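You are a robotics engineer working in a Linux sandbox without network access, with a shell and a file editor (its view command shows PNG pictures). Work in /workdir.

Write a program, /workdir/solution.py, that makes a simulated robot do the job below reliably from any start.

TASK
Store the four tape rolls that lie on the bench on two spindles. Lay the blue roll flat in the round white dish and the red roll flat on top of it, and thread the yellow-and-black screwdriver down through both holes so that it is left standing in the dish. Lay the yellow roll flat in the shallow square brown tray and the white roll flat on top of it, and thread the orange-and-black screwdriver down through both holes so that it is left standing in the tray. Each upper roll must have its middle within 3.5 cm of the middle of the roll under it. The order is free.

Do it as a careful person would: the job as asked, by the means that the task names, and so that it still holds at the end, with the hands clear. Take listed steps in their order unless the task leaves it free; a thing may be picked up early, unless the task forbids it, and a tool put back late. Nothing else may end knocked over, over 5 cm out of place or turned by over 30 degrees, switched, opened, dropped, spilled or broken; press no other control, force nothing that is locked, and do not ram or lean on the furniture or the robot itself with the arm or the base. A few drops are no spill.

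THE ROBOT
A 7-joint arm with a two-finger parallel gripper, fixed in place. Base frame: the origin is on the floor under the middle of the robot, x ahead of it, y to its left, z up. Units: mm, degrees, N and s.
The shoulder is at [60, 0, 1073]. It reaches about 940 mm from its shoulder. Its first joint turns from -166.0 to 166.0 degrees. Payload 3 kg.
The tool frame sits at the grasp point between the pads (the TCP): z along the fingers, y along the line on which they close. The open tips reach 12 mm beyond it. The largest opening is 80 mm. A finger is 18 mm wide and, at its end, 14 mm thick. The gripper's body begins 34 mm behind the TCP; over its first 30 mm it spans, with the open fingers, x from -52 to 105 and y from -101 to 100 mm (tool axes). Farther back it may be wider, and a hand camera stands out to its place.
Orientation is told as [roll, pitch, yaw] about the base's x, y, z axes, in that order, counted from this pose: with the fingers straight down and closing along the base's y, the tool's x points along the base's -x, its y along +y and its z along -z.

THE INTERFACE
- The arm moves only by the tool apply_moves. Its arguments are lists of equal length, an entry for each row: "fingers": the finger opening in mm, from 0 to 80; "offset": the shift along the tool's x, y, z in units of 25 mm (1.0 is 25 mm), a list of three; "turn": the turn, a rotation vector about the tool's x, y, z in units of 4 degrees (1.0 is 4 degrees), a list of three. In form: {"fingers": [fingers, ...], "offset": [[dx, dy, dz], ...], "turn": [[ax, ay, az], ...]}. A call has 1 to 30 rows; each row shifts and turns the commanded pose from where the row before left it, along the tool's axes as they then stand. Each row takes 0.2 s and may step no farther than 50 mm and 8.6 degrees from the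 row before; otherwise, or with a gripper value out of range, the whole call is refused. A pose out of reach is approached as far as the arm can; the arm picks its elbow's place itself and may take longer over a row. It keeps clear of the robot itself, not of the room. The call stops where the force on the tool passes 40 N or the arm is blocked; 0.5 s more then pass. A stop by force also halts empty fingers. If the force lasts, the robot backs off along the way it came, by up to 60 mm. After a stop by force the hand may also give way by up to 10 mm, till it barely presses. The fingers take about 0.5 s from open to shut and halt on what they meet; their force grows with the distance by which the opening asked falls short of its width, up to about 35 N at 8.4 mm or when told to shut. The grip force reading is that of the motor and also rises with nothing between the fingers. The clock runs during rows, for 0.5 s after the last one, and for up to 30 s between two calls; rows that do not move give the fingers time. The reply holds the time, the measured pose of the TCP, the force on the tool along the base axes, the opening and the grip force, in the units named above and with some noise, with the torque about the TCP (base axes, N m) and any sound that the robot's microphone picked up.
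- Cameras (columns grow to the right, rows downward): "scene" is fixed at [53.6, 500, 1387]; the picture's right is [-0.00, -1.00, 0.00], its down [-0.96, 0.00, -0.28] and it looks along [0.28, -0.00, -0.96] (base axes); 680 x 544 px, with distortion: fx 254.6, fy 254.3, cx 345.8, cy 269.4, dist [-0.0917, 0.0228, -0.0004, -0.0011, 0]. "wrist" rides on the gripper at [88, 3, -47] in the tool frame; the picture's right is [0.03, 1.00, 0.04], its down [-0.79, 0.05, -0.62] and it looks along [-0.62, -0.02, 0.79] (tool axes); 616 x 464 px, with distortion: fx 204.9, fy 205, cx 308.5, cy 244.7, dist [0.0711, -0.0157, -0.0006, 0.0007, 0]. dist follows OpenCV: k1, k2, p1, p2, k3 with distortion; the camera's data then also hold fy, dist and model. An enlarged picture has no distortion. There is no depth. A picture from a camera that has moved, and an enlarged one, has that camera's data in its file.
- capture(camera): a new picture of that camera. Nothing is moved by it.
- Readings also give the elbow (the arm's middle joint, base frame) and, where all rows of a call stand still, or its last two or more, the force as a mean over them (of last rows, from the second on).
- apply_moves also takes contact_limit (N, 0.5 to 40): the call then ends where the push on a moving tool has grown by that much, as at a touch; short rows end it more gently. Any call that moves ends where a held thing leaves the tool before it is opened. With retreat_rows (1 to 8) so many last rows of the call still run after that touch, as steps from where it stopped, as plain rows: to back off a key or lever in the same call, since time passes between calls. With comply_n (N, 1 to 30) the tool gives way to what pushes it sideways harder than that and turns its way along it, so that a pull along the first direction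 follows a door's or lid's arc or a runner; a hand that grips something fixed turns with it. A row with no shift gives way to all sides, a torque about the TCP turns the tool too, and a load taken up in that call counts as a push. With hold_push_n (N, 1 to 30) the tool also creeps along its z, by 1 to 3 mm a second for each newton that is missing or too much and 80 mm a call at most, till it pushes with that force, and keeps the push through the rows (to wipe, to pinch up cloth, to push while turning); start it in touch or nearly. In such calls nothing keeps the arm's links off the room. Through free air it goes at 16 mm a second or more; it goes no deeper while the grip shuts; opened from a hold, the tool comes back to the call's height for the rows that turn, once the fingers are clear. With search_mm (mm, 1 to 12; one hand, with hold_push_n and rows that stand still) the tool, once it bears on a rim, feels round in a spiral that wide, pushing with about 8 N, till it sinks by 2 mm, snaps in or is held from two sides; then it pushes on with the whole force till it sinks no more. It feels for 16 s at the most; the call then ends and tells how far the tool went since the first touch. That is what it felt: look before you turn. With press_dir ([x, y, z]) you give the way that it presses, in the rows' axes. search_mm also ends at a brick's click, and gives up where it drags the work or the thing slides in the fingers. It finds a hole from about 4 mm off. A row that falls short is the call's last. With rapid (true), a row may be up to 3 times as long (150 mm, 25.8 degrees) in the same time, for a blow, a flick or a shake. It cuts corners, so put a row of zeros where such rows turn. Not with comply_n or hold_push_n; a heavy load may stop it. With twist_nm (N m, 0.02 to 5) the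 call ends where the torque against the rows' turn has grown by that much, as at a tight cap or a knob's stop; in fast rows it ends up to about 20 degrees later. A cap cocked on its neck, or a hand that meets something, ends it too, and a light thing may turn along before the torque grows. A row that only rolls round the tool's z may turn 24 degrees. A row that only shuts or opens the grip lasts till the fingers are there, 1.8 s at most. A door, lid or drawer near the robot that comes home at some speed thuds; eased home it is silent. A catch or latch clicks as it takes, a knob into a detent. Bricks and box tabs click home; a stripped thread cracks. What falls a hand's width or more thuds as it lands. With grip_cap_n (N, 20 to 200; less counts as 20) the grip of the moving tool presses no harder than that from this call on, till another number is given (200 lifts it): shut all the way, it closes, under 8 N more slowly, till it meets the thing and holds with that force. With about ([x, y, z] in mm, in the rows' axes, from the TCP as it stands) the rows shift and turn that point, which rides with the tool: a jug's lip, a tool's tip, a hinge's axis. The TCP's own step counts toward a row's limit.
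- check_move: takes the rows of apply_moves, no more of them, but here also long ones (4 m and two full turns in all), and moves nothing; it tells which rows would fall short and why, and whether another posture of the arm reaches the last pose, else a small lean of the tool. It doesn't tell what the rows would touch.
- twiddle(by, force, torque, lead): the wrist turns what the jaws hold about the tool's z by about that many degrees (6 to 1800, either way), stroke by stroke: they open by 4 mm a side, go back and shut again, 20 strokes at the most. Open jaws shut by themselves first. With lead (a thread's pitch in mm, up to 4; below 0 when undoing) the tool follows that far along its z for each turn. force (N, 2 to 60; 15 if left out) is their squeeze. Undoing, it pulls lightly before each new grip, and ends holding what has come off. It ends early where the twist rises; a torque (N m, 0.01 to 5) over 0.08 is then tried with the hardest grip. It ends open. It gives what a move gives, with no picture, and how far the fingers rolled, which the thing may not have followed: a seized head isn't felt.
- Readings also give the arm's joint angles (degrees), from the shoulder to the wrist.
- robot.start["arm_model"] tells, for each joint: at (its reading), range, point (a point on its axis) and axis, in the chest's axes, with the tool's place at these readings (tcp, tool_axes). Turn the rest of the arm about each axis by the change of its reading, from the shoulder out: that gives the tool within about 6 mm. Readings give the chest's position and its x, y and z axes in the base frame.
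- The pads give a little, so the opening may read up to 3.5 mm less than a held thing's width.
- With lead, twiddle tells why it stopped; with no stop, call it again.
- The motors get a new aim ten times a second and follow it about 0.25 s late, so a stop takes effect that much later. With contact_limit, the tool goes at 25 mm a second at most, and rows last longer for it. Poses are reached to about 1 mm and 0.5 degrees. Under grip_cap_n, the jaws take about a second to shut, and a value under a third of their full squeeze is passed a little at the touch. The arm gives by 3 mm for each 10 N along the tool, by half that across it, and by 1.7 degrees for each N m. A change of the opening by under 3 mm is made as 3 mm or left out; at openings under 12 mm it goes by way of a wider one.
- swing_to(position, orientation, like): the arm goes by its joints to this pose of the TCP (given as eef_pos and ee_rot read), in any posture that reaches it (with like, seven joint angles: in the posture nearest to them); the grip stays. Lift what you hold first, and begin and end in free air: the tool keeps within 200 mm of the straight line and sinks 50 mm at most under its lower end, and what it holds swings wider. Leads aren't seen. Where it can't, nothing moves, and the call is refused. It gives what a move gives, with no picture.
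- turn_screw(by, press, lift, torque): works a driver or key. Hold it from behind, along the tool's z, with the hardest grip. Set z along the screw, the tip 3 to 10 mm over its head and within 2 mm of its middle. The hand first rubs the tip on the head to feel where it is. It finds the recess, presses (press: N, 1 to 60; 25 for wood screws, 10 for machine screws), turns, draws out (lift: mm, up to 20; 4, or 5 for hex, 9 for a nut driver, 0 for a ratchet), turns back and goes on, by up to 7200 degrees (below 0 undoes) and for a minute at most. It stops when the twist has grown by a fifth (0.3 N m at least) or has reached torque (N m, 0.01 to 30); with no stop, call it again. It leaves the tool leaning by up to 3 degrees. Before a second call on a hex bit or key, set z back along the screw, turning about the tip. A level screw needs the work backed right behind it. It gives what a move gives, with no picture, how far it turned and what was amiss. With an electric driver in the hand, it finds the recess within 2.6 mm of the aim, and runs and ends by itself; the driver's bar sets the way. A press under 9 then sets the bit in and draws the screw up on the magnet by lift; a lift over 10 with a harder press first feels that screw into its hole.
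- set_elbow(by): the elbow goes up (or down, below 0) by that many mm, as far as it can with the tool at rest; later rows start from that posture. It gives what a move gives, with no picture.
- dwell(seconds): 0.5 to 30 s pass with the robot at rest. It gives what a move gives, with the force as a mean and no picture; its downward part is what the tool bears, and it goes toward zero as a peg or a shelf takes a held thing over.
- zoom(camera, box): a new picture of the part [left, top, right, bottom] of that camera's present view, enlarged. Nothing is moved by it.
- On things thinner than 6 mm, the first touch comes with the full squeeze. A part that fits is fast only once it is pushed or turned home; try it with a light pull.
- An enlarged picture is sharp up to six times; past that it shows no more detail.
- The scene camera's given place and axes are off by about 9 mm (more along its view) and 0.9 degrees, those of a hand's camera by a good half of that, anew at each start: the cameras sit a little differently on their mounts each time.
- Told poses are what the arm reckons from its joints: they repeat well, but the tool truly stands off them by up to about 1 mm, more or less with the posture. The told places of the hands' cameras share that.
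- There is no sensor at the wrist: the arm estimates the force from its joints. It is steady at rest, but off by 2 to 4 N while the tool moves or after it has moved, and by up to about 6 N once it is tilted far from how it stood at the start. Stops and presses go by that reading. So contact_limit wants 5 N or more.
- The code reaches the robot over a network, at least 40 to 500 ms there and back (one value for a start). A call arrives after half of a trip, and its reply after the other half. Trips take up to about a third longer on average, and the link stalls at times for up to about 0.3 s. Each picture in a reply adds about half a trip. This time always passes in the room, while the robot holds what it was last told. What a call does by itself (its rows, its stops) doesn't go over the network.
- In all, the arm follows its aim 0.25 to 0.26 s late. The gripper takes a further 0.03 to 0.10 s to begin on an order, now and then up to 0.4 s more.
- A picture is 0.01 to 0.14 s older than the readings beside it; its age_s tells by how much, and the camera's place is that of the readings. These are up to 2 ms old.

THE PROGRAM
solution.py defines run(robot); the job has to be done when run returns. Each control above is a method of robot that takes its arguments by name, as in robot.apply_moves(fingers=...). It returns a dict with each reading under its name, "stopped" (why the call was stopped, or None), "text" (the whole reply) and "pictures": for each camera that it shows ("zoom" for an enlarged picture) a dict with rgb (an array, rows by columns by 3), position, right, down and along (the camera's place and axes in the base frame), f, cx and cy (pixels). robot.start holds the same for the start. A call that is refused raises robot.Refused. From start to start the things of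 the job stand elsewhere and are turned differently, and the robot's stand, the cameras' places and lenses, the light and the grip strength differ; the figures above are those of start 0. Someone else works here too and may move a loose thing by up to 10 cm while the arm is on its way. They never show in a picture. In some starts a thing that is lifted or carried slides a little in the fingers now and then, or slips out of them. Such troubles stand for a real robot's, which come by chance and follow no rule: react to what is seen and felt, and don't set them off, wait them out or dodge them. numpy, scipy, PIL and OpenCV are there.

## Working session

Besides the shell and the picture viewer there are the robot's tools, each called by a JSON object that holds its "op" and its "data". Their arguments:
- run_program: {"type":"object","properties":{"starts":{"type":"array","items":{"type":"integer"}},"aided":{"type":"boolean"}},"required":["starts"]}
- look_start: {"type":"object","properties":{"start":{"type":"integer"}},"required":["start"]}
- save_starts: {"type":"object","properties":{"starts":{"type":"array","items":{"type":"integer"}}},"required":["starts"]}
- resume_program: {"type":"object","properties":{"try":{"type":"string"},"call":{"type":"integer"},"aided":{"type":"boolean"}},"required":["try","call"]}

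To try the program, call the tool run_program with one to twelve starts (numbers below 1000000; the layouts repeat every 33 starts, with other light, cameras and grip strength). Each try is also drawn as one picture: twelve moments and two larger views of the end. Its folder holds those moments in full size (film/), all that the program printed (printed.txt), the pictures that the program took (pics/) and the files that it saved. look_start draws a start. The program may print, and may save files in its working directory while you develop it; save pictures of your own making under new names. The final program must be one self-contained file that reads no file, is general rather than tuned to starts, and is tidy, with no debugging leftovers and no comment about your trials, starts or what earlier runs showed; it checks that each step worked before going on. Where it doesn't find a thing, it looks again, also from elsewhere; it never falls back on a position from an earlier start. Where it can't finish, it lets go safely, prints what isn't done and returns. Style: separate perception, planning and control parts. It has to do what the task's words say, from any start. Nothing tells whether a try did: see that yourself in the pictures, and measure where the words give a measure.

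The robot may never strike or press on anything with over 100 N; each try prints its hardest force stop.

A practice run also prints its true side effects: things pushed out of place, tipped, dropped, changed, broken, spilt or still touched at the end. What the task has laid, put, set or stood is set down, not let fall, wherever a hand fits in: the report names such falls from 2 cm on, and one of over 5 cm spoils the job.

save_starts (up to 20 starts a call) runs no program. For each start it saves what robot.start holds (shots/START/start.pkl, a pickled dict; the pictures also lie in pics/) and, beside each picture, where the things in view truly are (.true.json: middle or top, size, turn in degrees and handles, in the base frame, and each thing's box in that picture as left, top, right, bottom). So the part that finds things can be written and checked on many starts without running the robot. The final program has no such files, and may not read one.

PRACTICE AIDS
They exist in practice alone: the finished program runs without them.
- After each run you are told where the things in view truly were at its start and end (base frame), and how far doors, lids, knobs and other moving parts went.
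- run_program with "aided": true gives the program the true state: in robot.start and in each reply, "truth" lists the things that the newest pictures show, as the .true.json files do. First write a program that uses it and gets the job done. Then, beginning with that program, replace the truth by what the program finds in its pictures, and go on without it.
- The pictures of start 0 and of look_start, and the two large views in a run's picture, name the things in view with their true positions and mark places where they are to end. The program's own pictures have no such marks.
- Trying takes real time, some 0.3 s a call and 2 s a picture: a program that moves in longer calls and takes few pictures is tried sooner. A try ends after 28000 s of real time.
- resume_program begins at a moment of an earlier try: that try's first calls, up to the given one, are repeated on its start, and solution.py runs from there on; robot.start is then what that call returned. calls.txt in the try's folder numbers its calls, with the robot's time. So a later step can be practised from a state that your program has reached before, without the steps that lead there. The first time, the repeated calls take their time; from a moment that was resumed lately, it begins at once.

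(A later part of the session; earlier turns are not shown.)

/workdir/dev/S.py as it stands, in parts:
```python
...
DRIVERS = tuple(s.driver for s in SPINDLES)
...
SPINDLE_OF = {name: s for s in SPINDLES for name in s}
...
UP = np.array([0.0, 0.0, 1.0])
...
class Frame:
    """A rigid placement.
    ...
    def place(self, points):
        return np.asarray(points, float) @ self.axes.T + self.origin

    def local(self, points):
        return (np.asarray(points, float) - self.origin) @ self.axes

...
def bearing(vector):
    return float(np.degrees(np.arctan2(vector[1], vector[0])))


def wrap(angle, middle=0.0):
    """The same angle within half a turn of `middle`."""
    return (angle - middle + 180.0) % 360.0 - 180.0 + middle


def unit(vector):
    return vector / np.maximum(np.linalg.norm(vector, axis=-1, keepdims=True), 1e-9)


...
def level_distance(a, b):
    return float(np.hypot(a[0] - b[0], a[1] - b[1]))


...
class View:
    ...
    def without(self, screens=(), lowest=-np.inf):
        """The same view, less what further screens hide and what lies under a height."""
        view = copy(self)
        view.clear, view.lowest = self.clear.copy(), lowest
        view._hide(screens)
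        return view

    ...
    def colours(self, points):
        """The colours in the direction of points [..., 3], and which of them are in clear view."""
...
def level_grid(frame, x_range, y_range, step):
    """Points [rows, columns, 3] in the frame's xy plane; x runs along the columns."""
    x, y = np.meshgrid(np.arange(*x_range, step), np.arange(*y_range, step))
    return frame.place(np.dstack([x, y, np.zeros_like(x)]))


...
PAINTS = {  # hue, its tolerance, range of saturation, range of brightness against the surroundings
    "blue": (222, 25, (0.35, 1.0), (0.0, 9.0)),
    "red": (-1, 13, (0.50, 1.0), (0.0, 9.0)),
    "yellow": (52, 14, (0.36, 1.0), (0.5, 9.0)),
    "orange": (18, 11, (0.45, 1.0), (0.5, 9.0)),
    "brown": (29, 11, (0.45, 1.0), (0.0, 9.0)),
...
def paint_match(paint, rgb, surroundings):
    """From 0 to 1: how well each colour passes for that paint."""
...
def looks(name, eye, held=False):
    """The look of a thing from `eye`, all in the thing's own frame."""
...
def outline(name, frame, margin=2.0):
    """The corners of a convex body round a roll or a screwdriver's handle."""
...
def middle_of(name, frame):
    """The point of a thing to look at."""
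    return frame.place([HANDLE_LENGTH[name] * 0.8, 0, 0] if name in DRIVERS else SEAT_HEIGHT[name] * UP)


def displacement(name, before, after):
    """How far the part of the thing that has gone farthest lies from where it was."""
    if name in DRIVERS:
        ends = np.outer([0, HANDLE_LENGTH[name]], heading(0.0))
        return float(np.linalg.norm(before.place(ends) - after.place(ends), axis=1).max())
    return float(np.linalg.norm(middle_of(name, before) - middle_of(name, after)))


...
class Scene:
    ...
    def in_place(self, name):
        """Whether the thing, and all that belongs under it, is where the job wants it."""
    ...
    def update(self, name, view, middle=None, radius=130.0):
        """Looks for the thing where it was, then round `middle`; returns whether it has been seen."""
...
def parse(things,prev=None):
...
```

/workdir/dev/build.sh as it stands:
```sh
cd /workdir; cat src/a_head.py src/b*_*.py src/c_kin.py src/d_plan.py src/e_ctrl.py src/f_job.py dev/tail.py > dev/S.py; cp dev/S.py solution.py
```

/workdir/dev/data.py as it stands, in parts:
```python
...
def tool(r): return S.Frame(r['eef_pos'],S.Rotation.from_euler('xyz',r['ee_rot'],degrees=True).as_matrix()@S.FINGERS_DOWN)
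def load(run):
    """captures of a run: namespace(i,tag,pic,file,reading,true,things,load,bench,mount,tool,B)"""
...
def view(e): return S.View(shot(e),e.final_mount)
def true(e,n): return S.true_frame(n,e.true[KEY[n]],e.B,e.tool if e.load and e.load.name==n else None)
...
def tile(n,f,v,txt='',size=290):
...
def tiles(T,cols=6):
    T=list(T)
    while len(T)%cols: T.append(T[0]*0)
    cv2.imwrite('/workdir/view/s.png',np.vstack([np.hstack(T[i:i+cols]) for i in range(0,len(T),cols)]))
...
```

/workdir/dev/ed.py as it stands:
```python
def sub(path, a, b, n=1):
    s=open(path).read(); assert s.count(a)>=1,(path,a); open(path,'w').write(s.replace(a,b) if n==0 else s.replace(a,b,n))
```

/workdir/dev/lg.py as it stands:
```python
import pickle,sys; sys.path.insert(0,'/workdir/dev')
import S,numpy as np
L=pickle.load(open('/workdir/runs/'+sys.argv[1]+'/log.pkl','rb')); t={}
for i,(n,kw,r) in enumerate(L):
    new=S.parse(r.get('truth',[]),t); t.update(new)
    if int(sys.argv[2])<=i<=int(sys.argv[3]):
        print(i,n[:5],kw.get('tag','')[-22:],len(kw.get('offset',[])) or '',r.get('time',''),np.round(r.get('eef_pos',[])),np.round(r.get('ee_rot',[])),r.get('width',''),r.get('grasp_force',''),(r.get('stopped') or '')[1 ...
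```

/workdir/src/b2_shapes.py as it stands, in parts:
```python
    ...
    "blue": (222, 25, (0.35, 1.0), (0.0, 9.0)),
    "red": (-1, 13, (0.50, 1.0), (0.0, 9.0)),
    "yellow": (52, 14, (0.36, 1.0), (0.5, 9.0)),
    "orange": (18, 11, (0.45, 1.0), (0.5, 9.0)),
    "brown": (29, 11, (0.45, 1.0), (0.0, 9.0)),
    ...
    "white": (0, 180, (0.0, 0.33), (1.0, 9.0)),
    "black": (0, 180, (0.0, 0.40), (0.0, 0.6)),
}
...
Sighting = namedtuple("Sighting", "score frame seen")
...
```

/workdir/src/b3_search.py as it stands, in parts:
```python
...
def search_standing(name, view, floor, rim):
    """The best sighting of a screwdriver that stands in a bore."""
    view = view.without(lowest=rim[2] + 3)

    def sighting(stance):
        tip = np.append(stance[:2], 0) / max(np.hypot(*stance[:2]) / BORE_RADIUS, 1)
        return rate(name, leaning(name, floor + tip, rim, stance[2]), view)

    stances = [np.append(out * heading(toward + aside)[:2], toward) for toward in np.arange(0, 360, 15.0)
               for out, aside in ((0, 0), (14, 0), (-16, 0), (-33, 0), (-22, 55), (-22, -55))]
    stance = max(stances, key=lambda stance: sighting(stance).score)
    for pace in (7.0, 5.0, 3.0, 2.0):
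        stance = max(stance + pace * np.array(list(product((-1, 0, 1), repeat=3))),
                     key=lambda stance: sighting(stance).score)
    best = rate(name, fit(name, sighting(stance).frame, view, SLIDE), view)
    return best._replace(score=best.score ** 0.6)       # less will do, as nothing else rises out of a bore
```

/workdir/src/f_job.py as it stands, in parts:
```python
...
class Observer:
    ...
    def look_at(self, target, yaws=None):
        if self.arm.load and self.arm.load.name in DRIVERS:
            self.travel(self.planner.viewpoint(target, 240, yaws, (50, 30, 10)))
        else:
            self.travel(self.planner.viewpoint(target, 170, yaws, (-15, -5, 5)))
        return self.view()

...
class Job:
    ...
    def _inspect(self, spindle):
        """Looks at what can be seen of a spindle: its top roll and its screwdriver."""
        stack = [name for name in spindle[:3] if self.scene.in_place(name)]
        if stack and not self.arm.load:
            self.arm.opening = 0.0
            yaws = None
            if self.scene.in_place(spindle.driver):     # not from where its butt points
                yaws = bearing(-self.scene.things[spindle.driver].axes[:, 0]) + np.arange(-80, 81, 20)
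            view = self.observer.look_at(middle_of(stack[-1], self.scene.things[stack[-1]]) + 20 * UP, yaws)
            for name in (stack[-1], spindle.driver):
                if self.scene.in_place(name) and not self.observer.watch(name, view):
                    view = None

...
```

View /workdir/runs/015_start5/film.png

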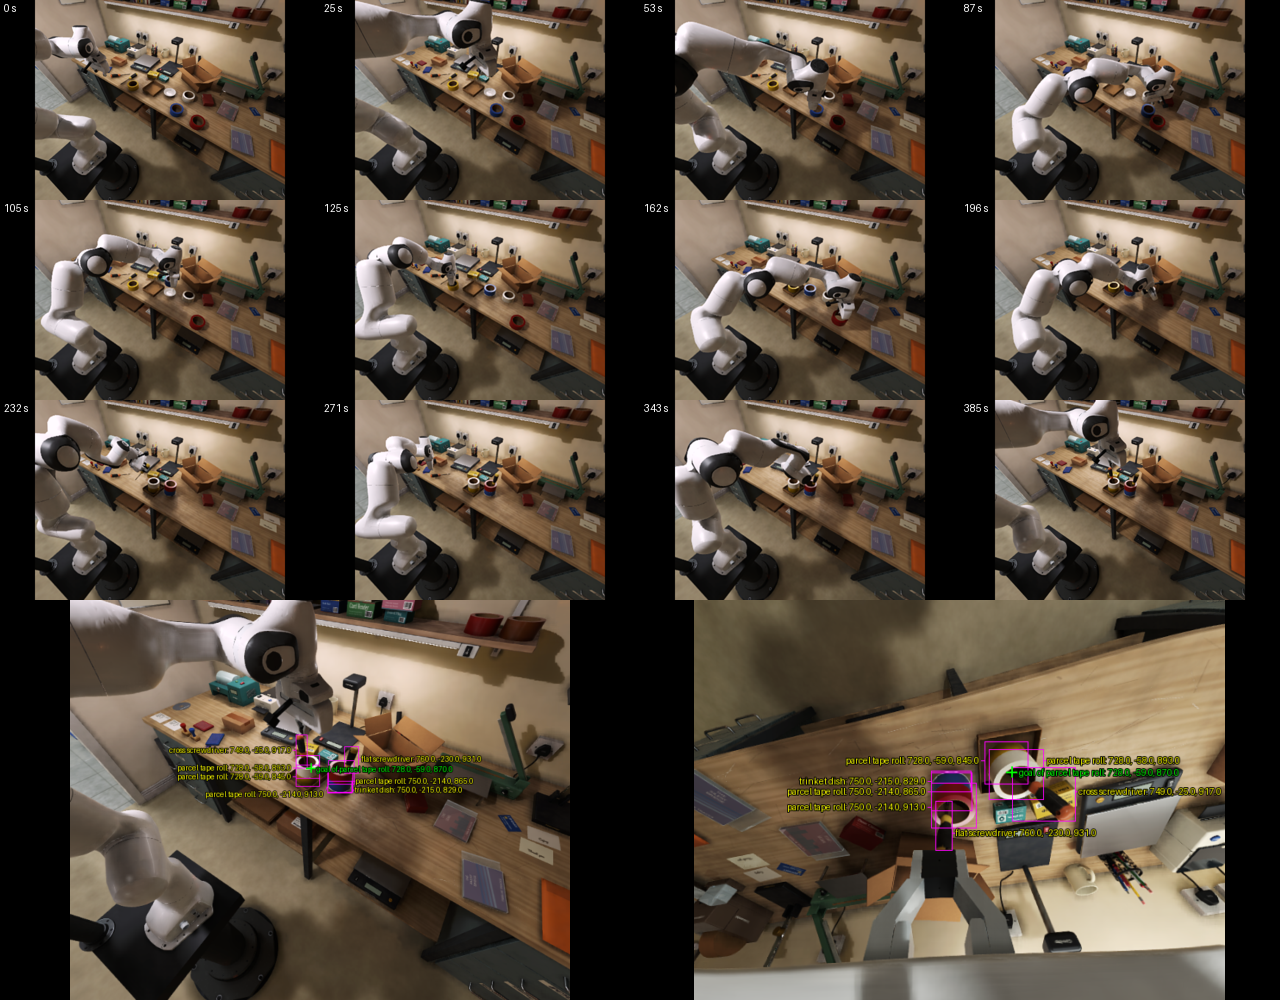

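```bash
cd /workdir && cat > dev/lean.py <<'E'
import pickle,sys,glob; sys.path.insert(0,'/workdir/dev')
import S,numpy as np
def stance(t,k,r):
    x=t[k]; c=np.array(x['centre']); d=S.unit(c-np.array(x['handles'][0])); tip=c+d*(107 if k=='sy' else 102)
    return '%.0f@%.0f tip%s'%(np.degrees(np.arccos(-d[2])),S.bearing(-d),(tip-t[r]['centre'])[:2].round())
if __name__=='__main__':
  for run in sorted(r for a in sys.argv[1:] for r in glob.glob('/workdir/runs/'+a+'*')):
    L=pickle.load(open(run+'/log.pkl','rb')); t={}; out={'sy':[],'so':[]}
    for i,(n,kw,r) in enumerate(L):
        new=S.parse(r.get('truth',[]),t); t.update(new)
        for k,ro in(('sy','dish'),('so','tray')):
            if k in new and S.level_distance(t[k]['centre'],t[ro]['centre'])<60 and t[k]['centre'][2]<t['dish']['centre'][2]+106:
                s=stance(t,k,ro)
                if not out[k] or out[k][-1][1].split('@')[0]!=s.split('@')[0]: out[k].append((i,s))
    print(run[-11:],*[k+': '+' > '.join('%d:%s'%x for x in v[-3:]) for k,v in out.items()],sep=' | ')
E
python3 dev/lean.py 015 012; grep -A3 -E "^(17[3-9]|18[01]) " runs/015_start5/dev.txt | cut -c1-150 | head -40
```

```text
/012_start1 | sy: 114:7@-16 tip[-10.  -3.] > 116:14@-12 tip[-12.  -7.] | so: 133:6@-18 tip[ 1. -5.] > 135:17@-30 tip[-0. -3.]
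/012_start2 | sy: 113:5@-37 tip[-10.  -3.] > 118:13@-73 tip[-9. -0.] | so: 151:7@-27 tip[-6. -5.] > 153:17@-28 tip[-7. -5.]
/012_start3 | sy: 115:6@9 tip[-5.  0.] > 117:14@12 tip[-8. -2.] > 118:15@11 tip[-8. -0.] | so: 134:7@-45 tip[-1. -1.] > 136:17@-47 tip[ 0. -2.]
/012_start4 | sy: 115:7@8 tip[-9.  2.] > 117:16@11 tip[-9.  2.] > 118:17@9 tip[-11.   2.] | so: 
/012_start5 | sy:  | so: 204:6@81 tip[ 9. -5.] > 207:16@63 tip[ 6. -4.] > 208:17@65 tip[ 6. -6.]
/012_start6 | sy: 134:6@-27 tip[-9.  4.] > 136:12@-23 tip[-7.  4.] > 137:13@-21 tip[-7.  3.] | so: 
/012_start7 | sy: 114:5@-68 tip[-8.  1.] > 116:12@-85 tip[-9.  0.] > 117:11@-90 tip[-7.  0.] | so: 258:7@-8 tip[ 2. -4.] > 260:17@-17 tip[ 2. -2.] > 261:21@-20 tip[-2. -0.]
/012_start8 | sy:  | so: 
015_start10 | sy: 120:6@-27 tip[-4.  4.] > 122:15@-23 tip[-6.  5.] | so: 142:7@16 tip[0. 3.] > 144:16@18 tip[2. 3.] > 145:17@17 tip[0. 3.]
015_start11 | sy: 131:6@-18 tip[-7.  5.] > 133:13@-21 tip[-8.  5.] > 134:14@-20 tip[-9.  5.] | so: 177:1@135 tip[ 16. -17.] > 179:8@-50 tip[ 17. -17.]
/015_start4 | sy: 121:6@18 tip[-7. -3.] > 122:14@12 tip[-9. -2.] > 123:15@15 tip[-10.  -2.] | so: 154:6@-45 tip[ 4. -1.] > 156:16@-40 tip[1. 0.] > 157:17@-38 tip[-0.  0.]
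/015_start5 | sy: 121:6@-51 tip[-5.  7.] > 123:15@-58 tip[-5.  9.] > 124:14@-62 tip[-3.  8.] | so: 167:9@54 tip[16. 16.] > 168:10@61 tip[15. 16.] > 169:15@65 tip[11. 10.]
/015_start6 | sy: 148:6@-18 tip[-9.  3.] > 150:16@-22 tip[-11.   5.] | so: 172:6@-45 tip[ 3. -6.] > 176:17@-47 tip[ 1. -3.] > 177:16@-50 tip[ 4. -3.]
/015_start7 | sy: 124:6@-59 tip[-7.  2.] > 126:12@-66 tip[-10.  -3.] | so: 159:6@-18 tip[ 0. -1.] > 161:16@-18 tip[ 0. -3.]
/015_start8 | sy: 124:6@149 tip[ 1. -7.] > 126:11@170 tip[-0. -6.] > 127:12@171 tip[ 1. -6.] | so: 146:6@-9 tip[ 1. -4.] > 148:16@-15 tip[ 1. -5.] > 149:18@-13 tip[-2. -3.]
/015_start9 | sy: 137:13@-54 tip[-7.  2.] | so: 156:7@-39 tip[ 3. -1.] > 158:16@-40 tip[ 4. -2.]
173  again orange screwdriver 0.42 1.0 3.1 best 0.62 0.71
173  seen orange screwdriver 0.62 0.71 [ 772.   -1. 1009.] err [ 5.9 -1.6 -5.2] tip [-21.9 -10.9   2.8]
173  plan get a view cost 1 ok 103/108 [ 683.  -30. 1098.  -33.    0.  -15.] cpu 63
175  again white roll 0.74 1.0 0.1 best 0.75 1.00
175  seen white roll 0.75 1.00 [727. -59. 869.] err [-0.6 -1.2 -0.2] tilt 0.0/0
175  again orange screwdriver 0.38 1.0 0.8 best 0.59 0.72
175  seen orange screwdriver 0.59 0.72 [ 771.   -1. 1009.] err [ 5.3 -1.8 -4.8] tip [-21.  -11.2   2.8]
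175  plan get a view cost 7 ok 96/108 [ 680. -136. 1105.  -48.    0.  -15.] cpu 65
177  again red roll 0.55 1.0 0.7 best 0.55 1.00
177  seen red roll 0.55 1.00 [ 749. -216.  889.] err [-1.1 -1.6  0.3] tilt 0.0/0
177  again yellow screwdriver 0.38 0.74 5.3 best None
177  seen yellow screwdriver NONE
177  plan get a view cost 3 ok 36/36 [ 687. -164. 1065.  -44.    0.  -15.] cpu 66
179  seen yellow screwdriver NONE
179  plan get a view cost 8 ok 36/36 [ 711. -243. 1079.    6.    0.  -15.] cpu 67
181  seen yellow screwdriver 0.58 0.52 [ 789. -254. 1026.] err [10.2 -1.6 -7.8] tip [-20.2  -5.5  -2.2]
181  plan survey the bench cost 0 ok 12/12 [ 568. -148. 1213.  -21.    0.   -3.] cpu 68
182 END {'dish': ([750.0, -215.0, 829.0], 0), 'sy': ([760.0, -230.0, 931.0], 76), 'tray': ([727.0, -58.0, 832.0], 0), 'so': ([749.0, -25.0, 917.0], 10
```

```bash
cd /workdir && cat > /tmp/a.py <<'E'
import sys; sys.path.insert(0,'/workdir/dev')
from data import *
T=[]
for run,I in(('015_start5',(177,179,181)),('015_start11',(189,191,193,195,197))):
    for e in load('runs/'+run):
        if e.i in I:
            n=S.DRIVERS[0]; T.append(tile(n,true(e,n),view(e),run+' %d'%e.i,size=330))
tiles(T,4)
E
python3 /tmp/a.py
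```

```text
(no output)
```

View /workdir/view/s.png

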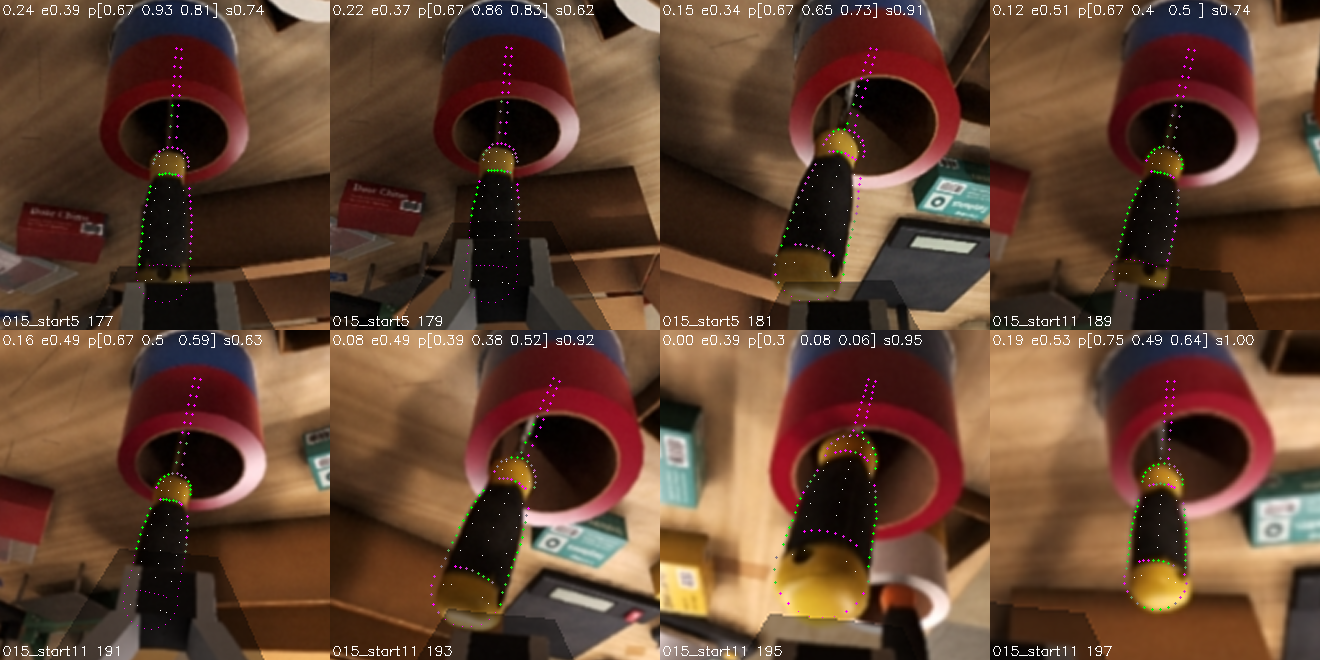

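```bash
cd /workdir && grep -E "^(8[2-9]|9[0-3]) " runs/015_start6/dev.txt | cut -c1-150 | head -20; python3 dev/lg.py 015_start6 80 90 yellow; cat > dev/t_paint.py <<'E'
import sys,glob,pickle; sys.path.insert(0,'/workdir/dev')
from data import *
from collections import defaultdict
for run in sorted(r for a in sys.argv[1:] for r in glob.glob('/workdir/runs/'+a+'*')):
    D=defaultdict(list)
    for e in load(run):
        if '_seize' not in e.tag and '_lay' not in e.tag: continue
        v=view(e)
        for n,f in e.things.items():
            if S.level_distance(S.middle_of(n,f),e.tool.origin)>110 or (e.load and n in S.BELOW): continue
            if n in(S.DISH,S.TRAY) and S.SPINDLE_OF[n].lower in e.things: continue
            if n in S.ROLLS and '_seize' not in e.tag: continue
            vv=v.without([S.outline(e.load.name,e.tool@e.load.frame)]) if e.load else v
            lk=S.looks(n,f.local(v.camera.origin))
            around=S.level_grid(S.Frame(f.place(lk.edges.mean(0))),(-100,101),(-100,101),20); sur=np.median(v.colours(around)[0].max(2))
            for p,pts in lk.patches:
                rgb,cl=vv.colours(f.place(pts)); D[p]+=[(*c,sur) for c in rgb[cl]]
    o=run[-11:]
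    for p in('black','yellow','orange','red','blue','white','brown','card'):
        a=np.float32(D[p])
        if not len(a): continue
        h=cv2.cvtColor(a[None,:,:3].copy(),cv2.COLOR_RGB2HSV)[0]
        o+=' %s %3.0f/%.2f/%.1f=%.2f'%(p[:3],np.median(S.wrap(h[:,0],S.PAINTS[p][0])),np.median(h[:,1]),np.median(h[:,2]/a[:,3]),S.paint_match(p,a[:,:3].copy(),a[:,3]).mean())
    print(o)
E
python3 dev/t_paint.py 011 012_start[123] 015
```

```text
82 SLIP the yellow roll has slipped out of the fingers
82 STEP yellow roll 2
82  plan get a view cost 12 ok 36/36 [ 217.  555. 1080.   15.    0.  -15.] cpu 40
84  seen yellow roll 0.79 1.00 [272. 568. 818.] err [ 0.2 -0.9 -0.5] tilt 0.0/0
84  plan grip the yellow roll cost 76 ok 217/230 [261. 610. 852.  15.   0.   0.] cpu 41
86  again yellow roll 0.82 1.0 8.1 best 0.82 1.00
86  seen yellow roll 0.82 1.00 [264. 566. 818.] err [24.4  5.3 -0.5] tilt 0.0/0
87  again yellow roll 0.0 1.0 5.5 best 0.97 0.71
87  seen yellow roll 0.97 0.71 [203. 552. 818.] err [-2.  -0.5 -0.5] tilt 0.0/0
88  again yellow roll 0.97 0.71 0.1 best 0.97 0.71
88  seen yellow roll 0.97 0.71 [203. 552. 818.] err [-2.1 -0.5 -0.5] tilt 0.0/0
88  plan grip the yellow roll cost 77 ok 221/230 [214. 595. 852. -15.   0.   0.] cpu 43
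90  again yellow roll 0.9 0.96 1.0 best 0.90 0.95
90  seen yellow roll 0.90 0.95 [204. 553. 818.] err [-1.4  0.2 -0.5] tilt 0.0/0
92  again yellow roll 0.81 0.79 1.0 best 0.81 0.78
92  seen yellow roll 0.81 0.78 [205. 553. 818.] err [-0.4  0.5 -0.5] tilt 0.0/0
80 apply k_up/_seize/grip/_call 3 129.3 [268. 612. 853.] [ 0.  0. -0.] 16.4 20.4  (270, 569, 843, -116, 0) 
81 apply _pick_up/feel/_call 18 131.9 [268. 613. 900.] [ 0.  0. -0.] 0.0 16.4 row 11: the held thing left the to (272, 569, 843, -112, 0) 
82 dwell _pick_up/feel/_call  132.9 [268. 613. 900.] [ 0.  0. -0.] 0.0 16.4  (272, 569, 843, -112, 0) 
83 apply find/_call 5 134.5 [ 217.  555. 1079.] [  0. -15.  15.] 0.0 16.0  (272, 569, 843, -112, 0) 
84 captu find   [] []    (272, 569, 843, -112, 0) 
85 apply _pick_up/_seize/_call 5 137.2 [261. 610. 935.] [ 0.  0. 15.] 38.1 0.0  (256, 565, 843, -112, 0) 
86 captu _pick_up/_seize   [] []    (240, 561, 843, -112, 0) 
87 captu _pick_up/_seize   [] []    (205, 553, 843, -112, 0) 
88 captu _pick_up/_seize   [] []    (205, 553, 843, -112, 0) 
89 apply _pick_up/_seize/_call 4 141.0 [215. 595. 933.] [  0.   0. -16.] 38.1 0.1  (205, 553, 843, -112, 0) 
90 captu _pick_up/_seize   [] []    (205, 553, 843, -112, 0) 
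/011_start0 bla  23/0.28/0.2=0.90 yel  40/0.85/1.2=0.87 ora  18/0.74/1.0=1.00 red   2/0.88/0.9=0.97 blu 227/0.67/0.8=0.96 whi  24/0.25/1.4=0.78 bro  25/0.71/0.7=1.00 car  24/0.77/0.4=0.95
/012_start1 bla  52/0.06/0.2=0.99 yel  54/0.51/1.3=0.75 ora  22/0.59/1.0=0.87 red  -5/0.74/0.8=0.94 blu 221/0.66/0.8=0.93 whi  49/0.10/1.5=0.98 bro  31/0.56/0.8=1.00 car  24/0.63/0.3=1.00
/012_start2 bla  40/0.17/0.2=0.97 yel  49/0.77/1.2=0.91 ora  24/0.60/1.1=0.95 red  -1/0.79/0.8=0.96 blu 221/0.60/1.0=0.90 whi  41/0.23/1.2=0.93 bro  28/0.60/0.7=1.00 car  26/0.74/0.3=1.00
/012_start3 bla  43/0.08/0.2=0.98 yel  48/0.71/1.2=0.89 ora  23/0.63/1.0=0.96 red   2/0.76/0.7=0.86 blu 224/0.69/0.7=0.95 whi  40/0.17/1.4=1.00 bro  29/0.53/0.6=1.00 car  29/0.64/0.3=1.00
015_start10 bla  45/0.11/0.2=0.97 yel  49/0.74/1.3=0.99 ora  20/0.64/1.0=0.94 red   9/0.85/0.7=0.94 blu 226/0.61/0.9=0.99 whi  62/0.08/2.1=1.00 bro  30/0.53/0.7=1.00 car  33/0.59/0.5=1.00
015_start11 bla  23/0.30/0.2=0.95 yel  38/0.80/1.1=0.66 ora  20/0.80/1.1=1.00 red  -5/0.84/0.8=0.94 blu 220/0.70/0.9=0.91 whi  21/0.17/1.8=1.00 bro  25/0.67/0.7=1.00 car  19/0.63/0.5=1.00
/015_start4 bla  38/0.22/0.2=0.94 yel  46/0.80/1.0=0.88 ora  20/0.73/1.0=0.93 red   5/0.90/0.7=0.97 blu 224/0.74/0.9=0.95 whi  48/0.16/1.6=0.98 bro  28/0.62/0.7=1.00 car  28/0.71/0.3=1.00
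/015_start5 bla  24/0.18/0.2=0.98 yel  41/0.80/1.3=0.97 ora  17/0.72/1.1=1.00 red  -0/0.88/0.8=1.00 blu 339/0.64/0.8=0.43 whi  31/0.27/1.3=0.86 bro  27/0.58/0.8=1.00 car  25/0.66/0.5=0.86
/015_start6 bla  -6/0.12/0.3=1.00 yel  43/0.79/1.3=0.80 ora  22/0.64/1.1=0.96 red  -6/0.85/0.8=1.00 blu 224/0.70/0.8=0.98 whi -19/0.08/1.8=1.00 bro  23/0.61/0.8=1.00 car  18/0.61/0.6=0.92
/015_start7 bla  16/0.19/0.2=0.98 yel  47/0.76/1.3=0.75 ora  21/0.69/1.0=0.97 red   3/0.85/1.0=0.84 blu 226/0.70/1.1=0.95 whi  24/0.20/1.4=0.89 bro  24/0.61/0.6=1.00 car  24/0.77/0.4=0.99
/015_start8 bla  86/0.09/0.2=0.93 yel  54/0.77/1.2=0.99 ora  28/0.68/1.0=0.86 red   4/0.84/0.7=0.91 blu 222/0.79/0.8=1.00 whi  55/0.19/1.5=0.96 bro  35/0.57/0.6=1.00 car  33/0.61/0.4=1.00
/015_start9 bla  50/0.15/0.2=0.98 yel  47/0.80/1.5=0.96 ora  25/0.70/1.0=0.89 red  -8/0.81/0.8=0.82 blu 218/0.68/1.1=0.94 whi  47/0.14/2.0=1.00 bro  28/0.55/0.7=1.00 car  23/0.70/0.4=1.00
```

```bash
cd /workdir && cat > dev/t_wb.py <<'E'
import sys,glob,pickle; sys.path.insert(0,'/workdir/dev')
from data import *
from collections import defaultdict
R={}
for run in sorted(r for a in sys.argv[1:] for r in glob.glob('/workdir/runs/'+a+'*')):
    D=defaultdict(list); C=defaultdict(list)
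    for e in load(run):
        if '_visit' in e.tag:
            v=view(e); a=v.rgb[v.clear>0]
            C['med'].append(np.median(a/a[:,1:2].clip(1),0)); m=a.min(1); C['top'].append(np.median(a[(m>np.percentile(m,97))&(a.max(1)<250)],0))
            C['palm'].append(np.median(v.rgb[445:460,200:420].reshape(-1,3),0))
            b=a[(m>np.percentile(m,75))&(a.max(1)<250)]; s=b[:,2]/b[:,0]; C['pale'].append(np.median(b[(s>np.percentile(s,75))&(s<np.percentile(s,92))],0))
        if '_seize' not in e.tag and '_lay' not in e.tag: continue
        v=view(e)
        for n,f in e.things.items():
            if S.level_distance(S.middle_of(n,f),e.tool.origin)>110 or (e.load and n in S.BELOW): continue
            if n in(S.DISH,S.TRAY) and S.SPINDLE_OF[n].lower in e.things: continue
            if n in S.ROLLS and '_seize' not in e.tag: continue
            if S.displacement(n,f,true(e,n))>8: continue
            vv=v.without([S.outline(e.load.name,e.tool@e.load.frame)]) if e.load else v
            lk=S.looks(n,f.local(v.camera.origin))
            for p,pts in lk.patches:
                rgb,cl=vv.colours(f.place(pts)); D[p+('D' if n in S.DRIVERS else '')]+=list(rgb[cl])
    R[run[-11:]]=({k:np.median(v,0) for k,v in D.items()},{k:np.median(v,0) for k,v in C.items()})
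pickle.dump(R,open('/tmp/wb.pkl','wb'))
for c in(None,'med','top','palm','pale'):
    G=np.array([np.log(x[1][c]) if c else np.zeros(3) for x in R.values()]); G-=G.mean(1,keepdims=True); m=G.mean(0); G-=m
    o='%5s %s'%(c,np.exp(m).round(2))
    for p in('yellow','yellowD','orangeD','red','white','brown','blackD'):
        a=np.float32([x[0][p] for x in R.values()]/np.exp(G)); h=cv2.cvtColor(a[None],cv2.COLOR_RGB2HSV)[0]; hu=S.wrap(h[:,0],20)
        o+=' %s %.0f±%.1f/%.2f±%.3f'%(p[:3]+p[-1],hu.mean(),hu.std(),h[:,1].mean(),h[:,1].std())
    print(o)
E
python3 dev/t_wb.py 011 012_start[123] 015
```

```text
 None [1. 1. 1.] yelw 46±5.5/0.80±0.080 yelD 49±5.7/0.62±0.063 oraD 22±3.6/0.68±0.057 redd 0±5.0/0.85±0.046 whie 35±23.7/0.17±0.064 bron 27±3.1/0.60±0.051 blaD 35±20.4/0.18±0.081
  med [1.23 1.03 0.79] yelw 45±3.6/0.81±0.058 yelD 48±3.8/0.63±0.035 oraD 22±3.1/0.68±0.040 redd 0±4.9/0.85±0.038 whie 27±33.4/0.17±0.095 bron 27±1.4/0.60±0.041 blaD 29±12.6/0.18±0.054
  top [nan nan nan] yelw nan±nan/nan±nan yelD nan±nan/nan±nan oraD nan±nan/nan±nan redd nan±nan/nan±nan whie nan±nan/nan±nan bron nan±nan/nan±nan blaD nan±nan/nan±nan
 palm [1.1 1.  0.9] yelw 45±3.5/0.80±0.065 yelD 48±3.4/0.63±0.045 oraD 22±3.2/0.68±0.047 redd 0±4.7/0.84±0.042 whie 40±18.3/0.17±0.074 bron 27±2.2/0.60±0.051 blaD 29±16.1/0.19±0.053
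 pale [1.05 1.   0.95] yelw 45±3.4/0.80±0.069 yelD 48±3.7/0.63±0.046 oraD 22±3.1/0.68±0.045 redd 0±4.9/0.85±0.041 whie 34±15.8/0.17±0.074 bron 27±1.6/0.60±0.043 blaD 32±9.5/0.18±0.054
numpy/_core/fromnumeric.py:3860: RuntimeWarning: Mean of empty slice.
  return _methods._mean(a, axis=axis, dtype=dtype,
numpy/_core/_methods.py:136: RuntimeWarning: invalid value encountered in divide
  ret = um.true_divide(
```

```bash
cd /workdir && python3 - <<'E'
import sys; sys.path.insert(0,'dev')
from ed import sub
sub('src/b3_search.py','''    return best._replace(score=best.score ** 0.6)       # less will do, as nothing else rises out of a bore
''','''    # Less evidence will do here: nothing else rises out of a bore, and the rolls hide the shaft.
    return Sighting(best.score ** 0.6, best.frame, min(1.5 * best.seen, 1.0))
''')
sub('src/b2_shapes.py','"red": (-1, 13,','"red": (0, 14,')
sub('src/b2_shapes.py','"yellow": (52, 14,','"yellow": (51, 15,')
sub('src/b2_shapes.py','"orange": (18, 11,','"orange": (19, 11,')
sub('src/b2_shapes.py','"black": (0, 180, (0.0, 0.40)','"black": (0, 180, (0.0, 0.50)')
sub('src/f_job.py','''            yaws = None
            if self.scene.in_place(spindle.driver):     # not from where its butt points
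                yaws = bearing(-self.scene.things[spindle.driver].axes[:, 0]) + np.arange(-80, 81, 20)
            view = self.observer.look_at(middle_of(stack[-1], self.scene.things[stack[-1]]) + 20 * UP, yaws)
''','''            target, yaws = middle_of(stack[-1], self.scene.things[stack[-1]]) + 20 * UP, None
            if self.scene.in_place(spindle.driver):     # not from where its butt points
                driver = self.scene.things[spindle.driver]
                target, yaws = driver.place([60, 0, 0]), bearing(-driver.axes[:, 0]) + np.arange(-80, 81, 20)
            view = self.observer.look_at(target, yaws)
''')
E
sh dev/build.sh
```

```text
(no output)
```

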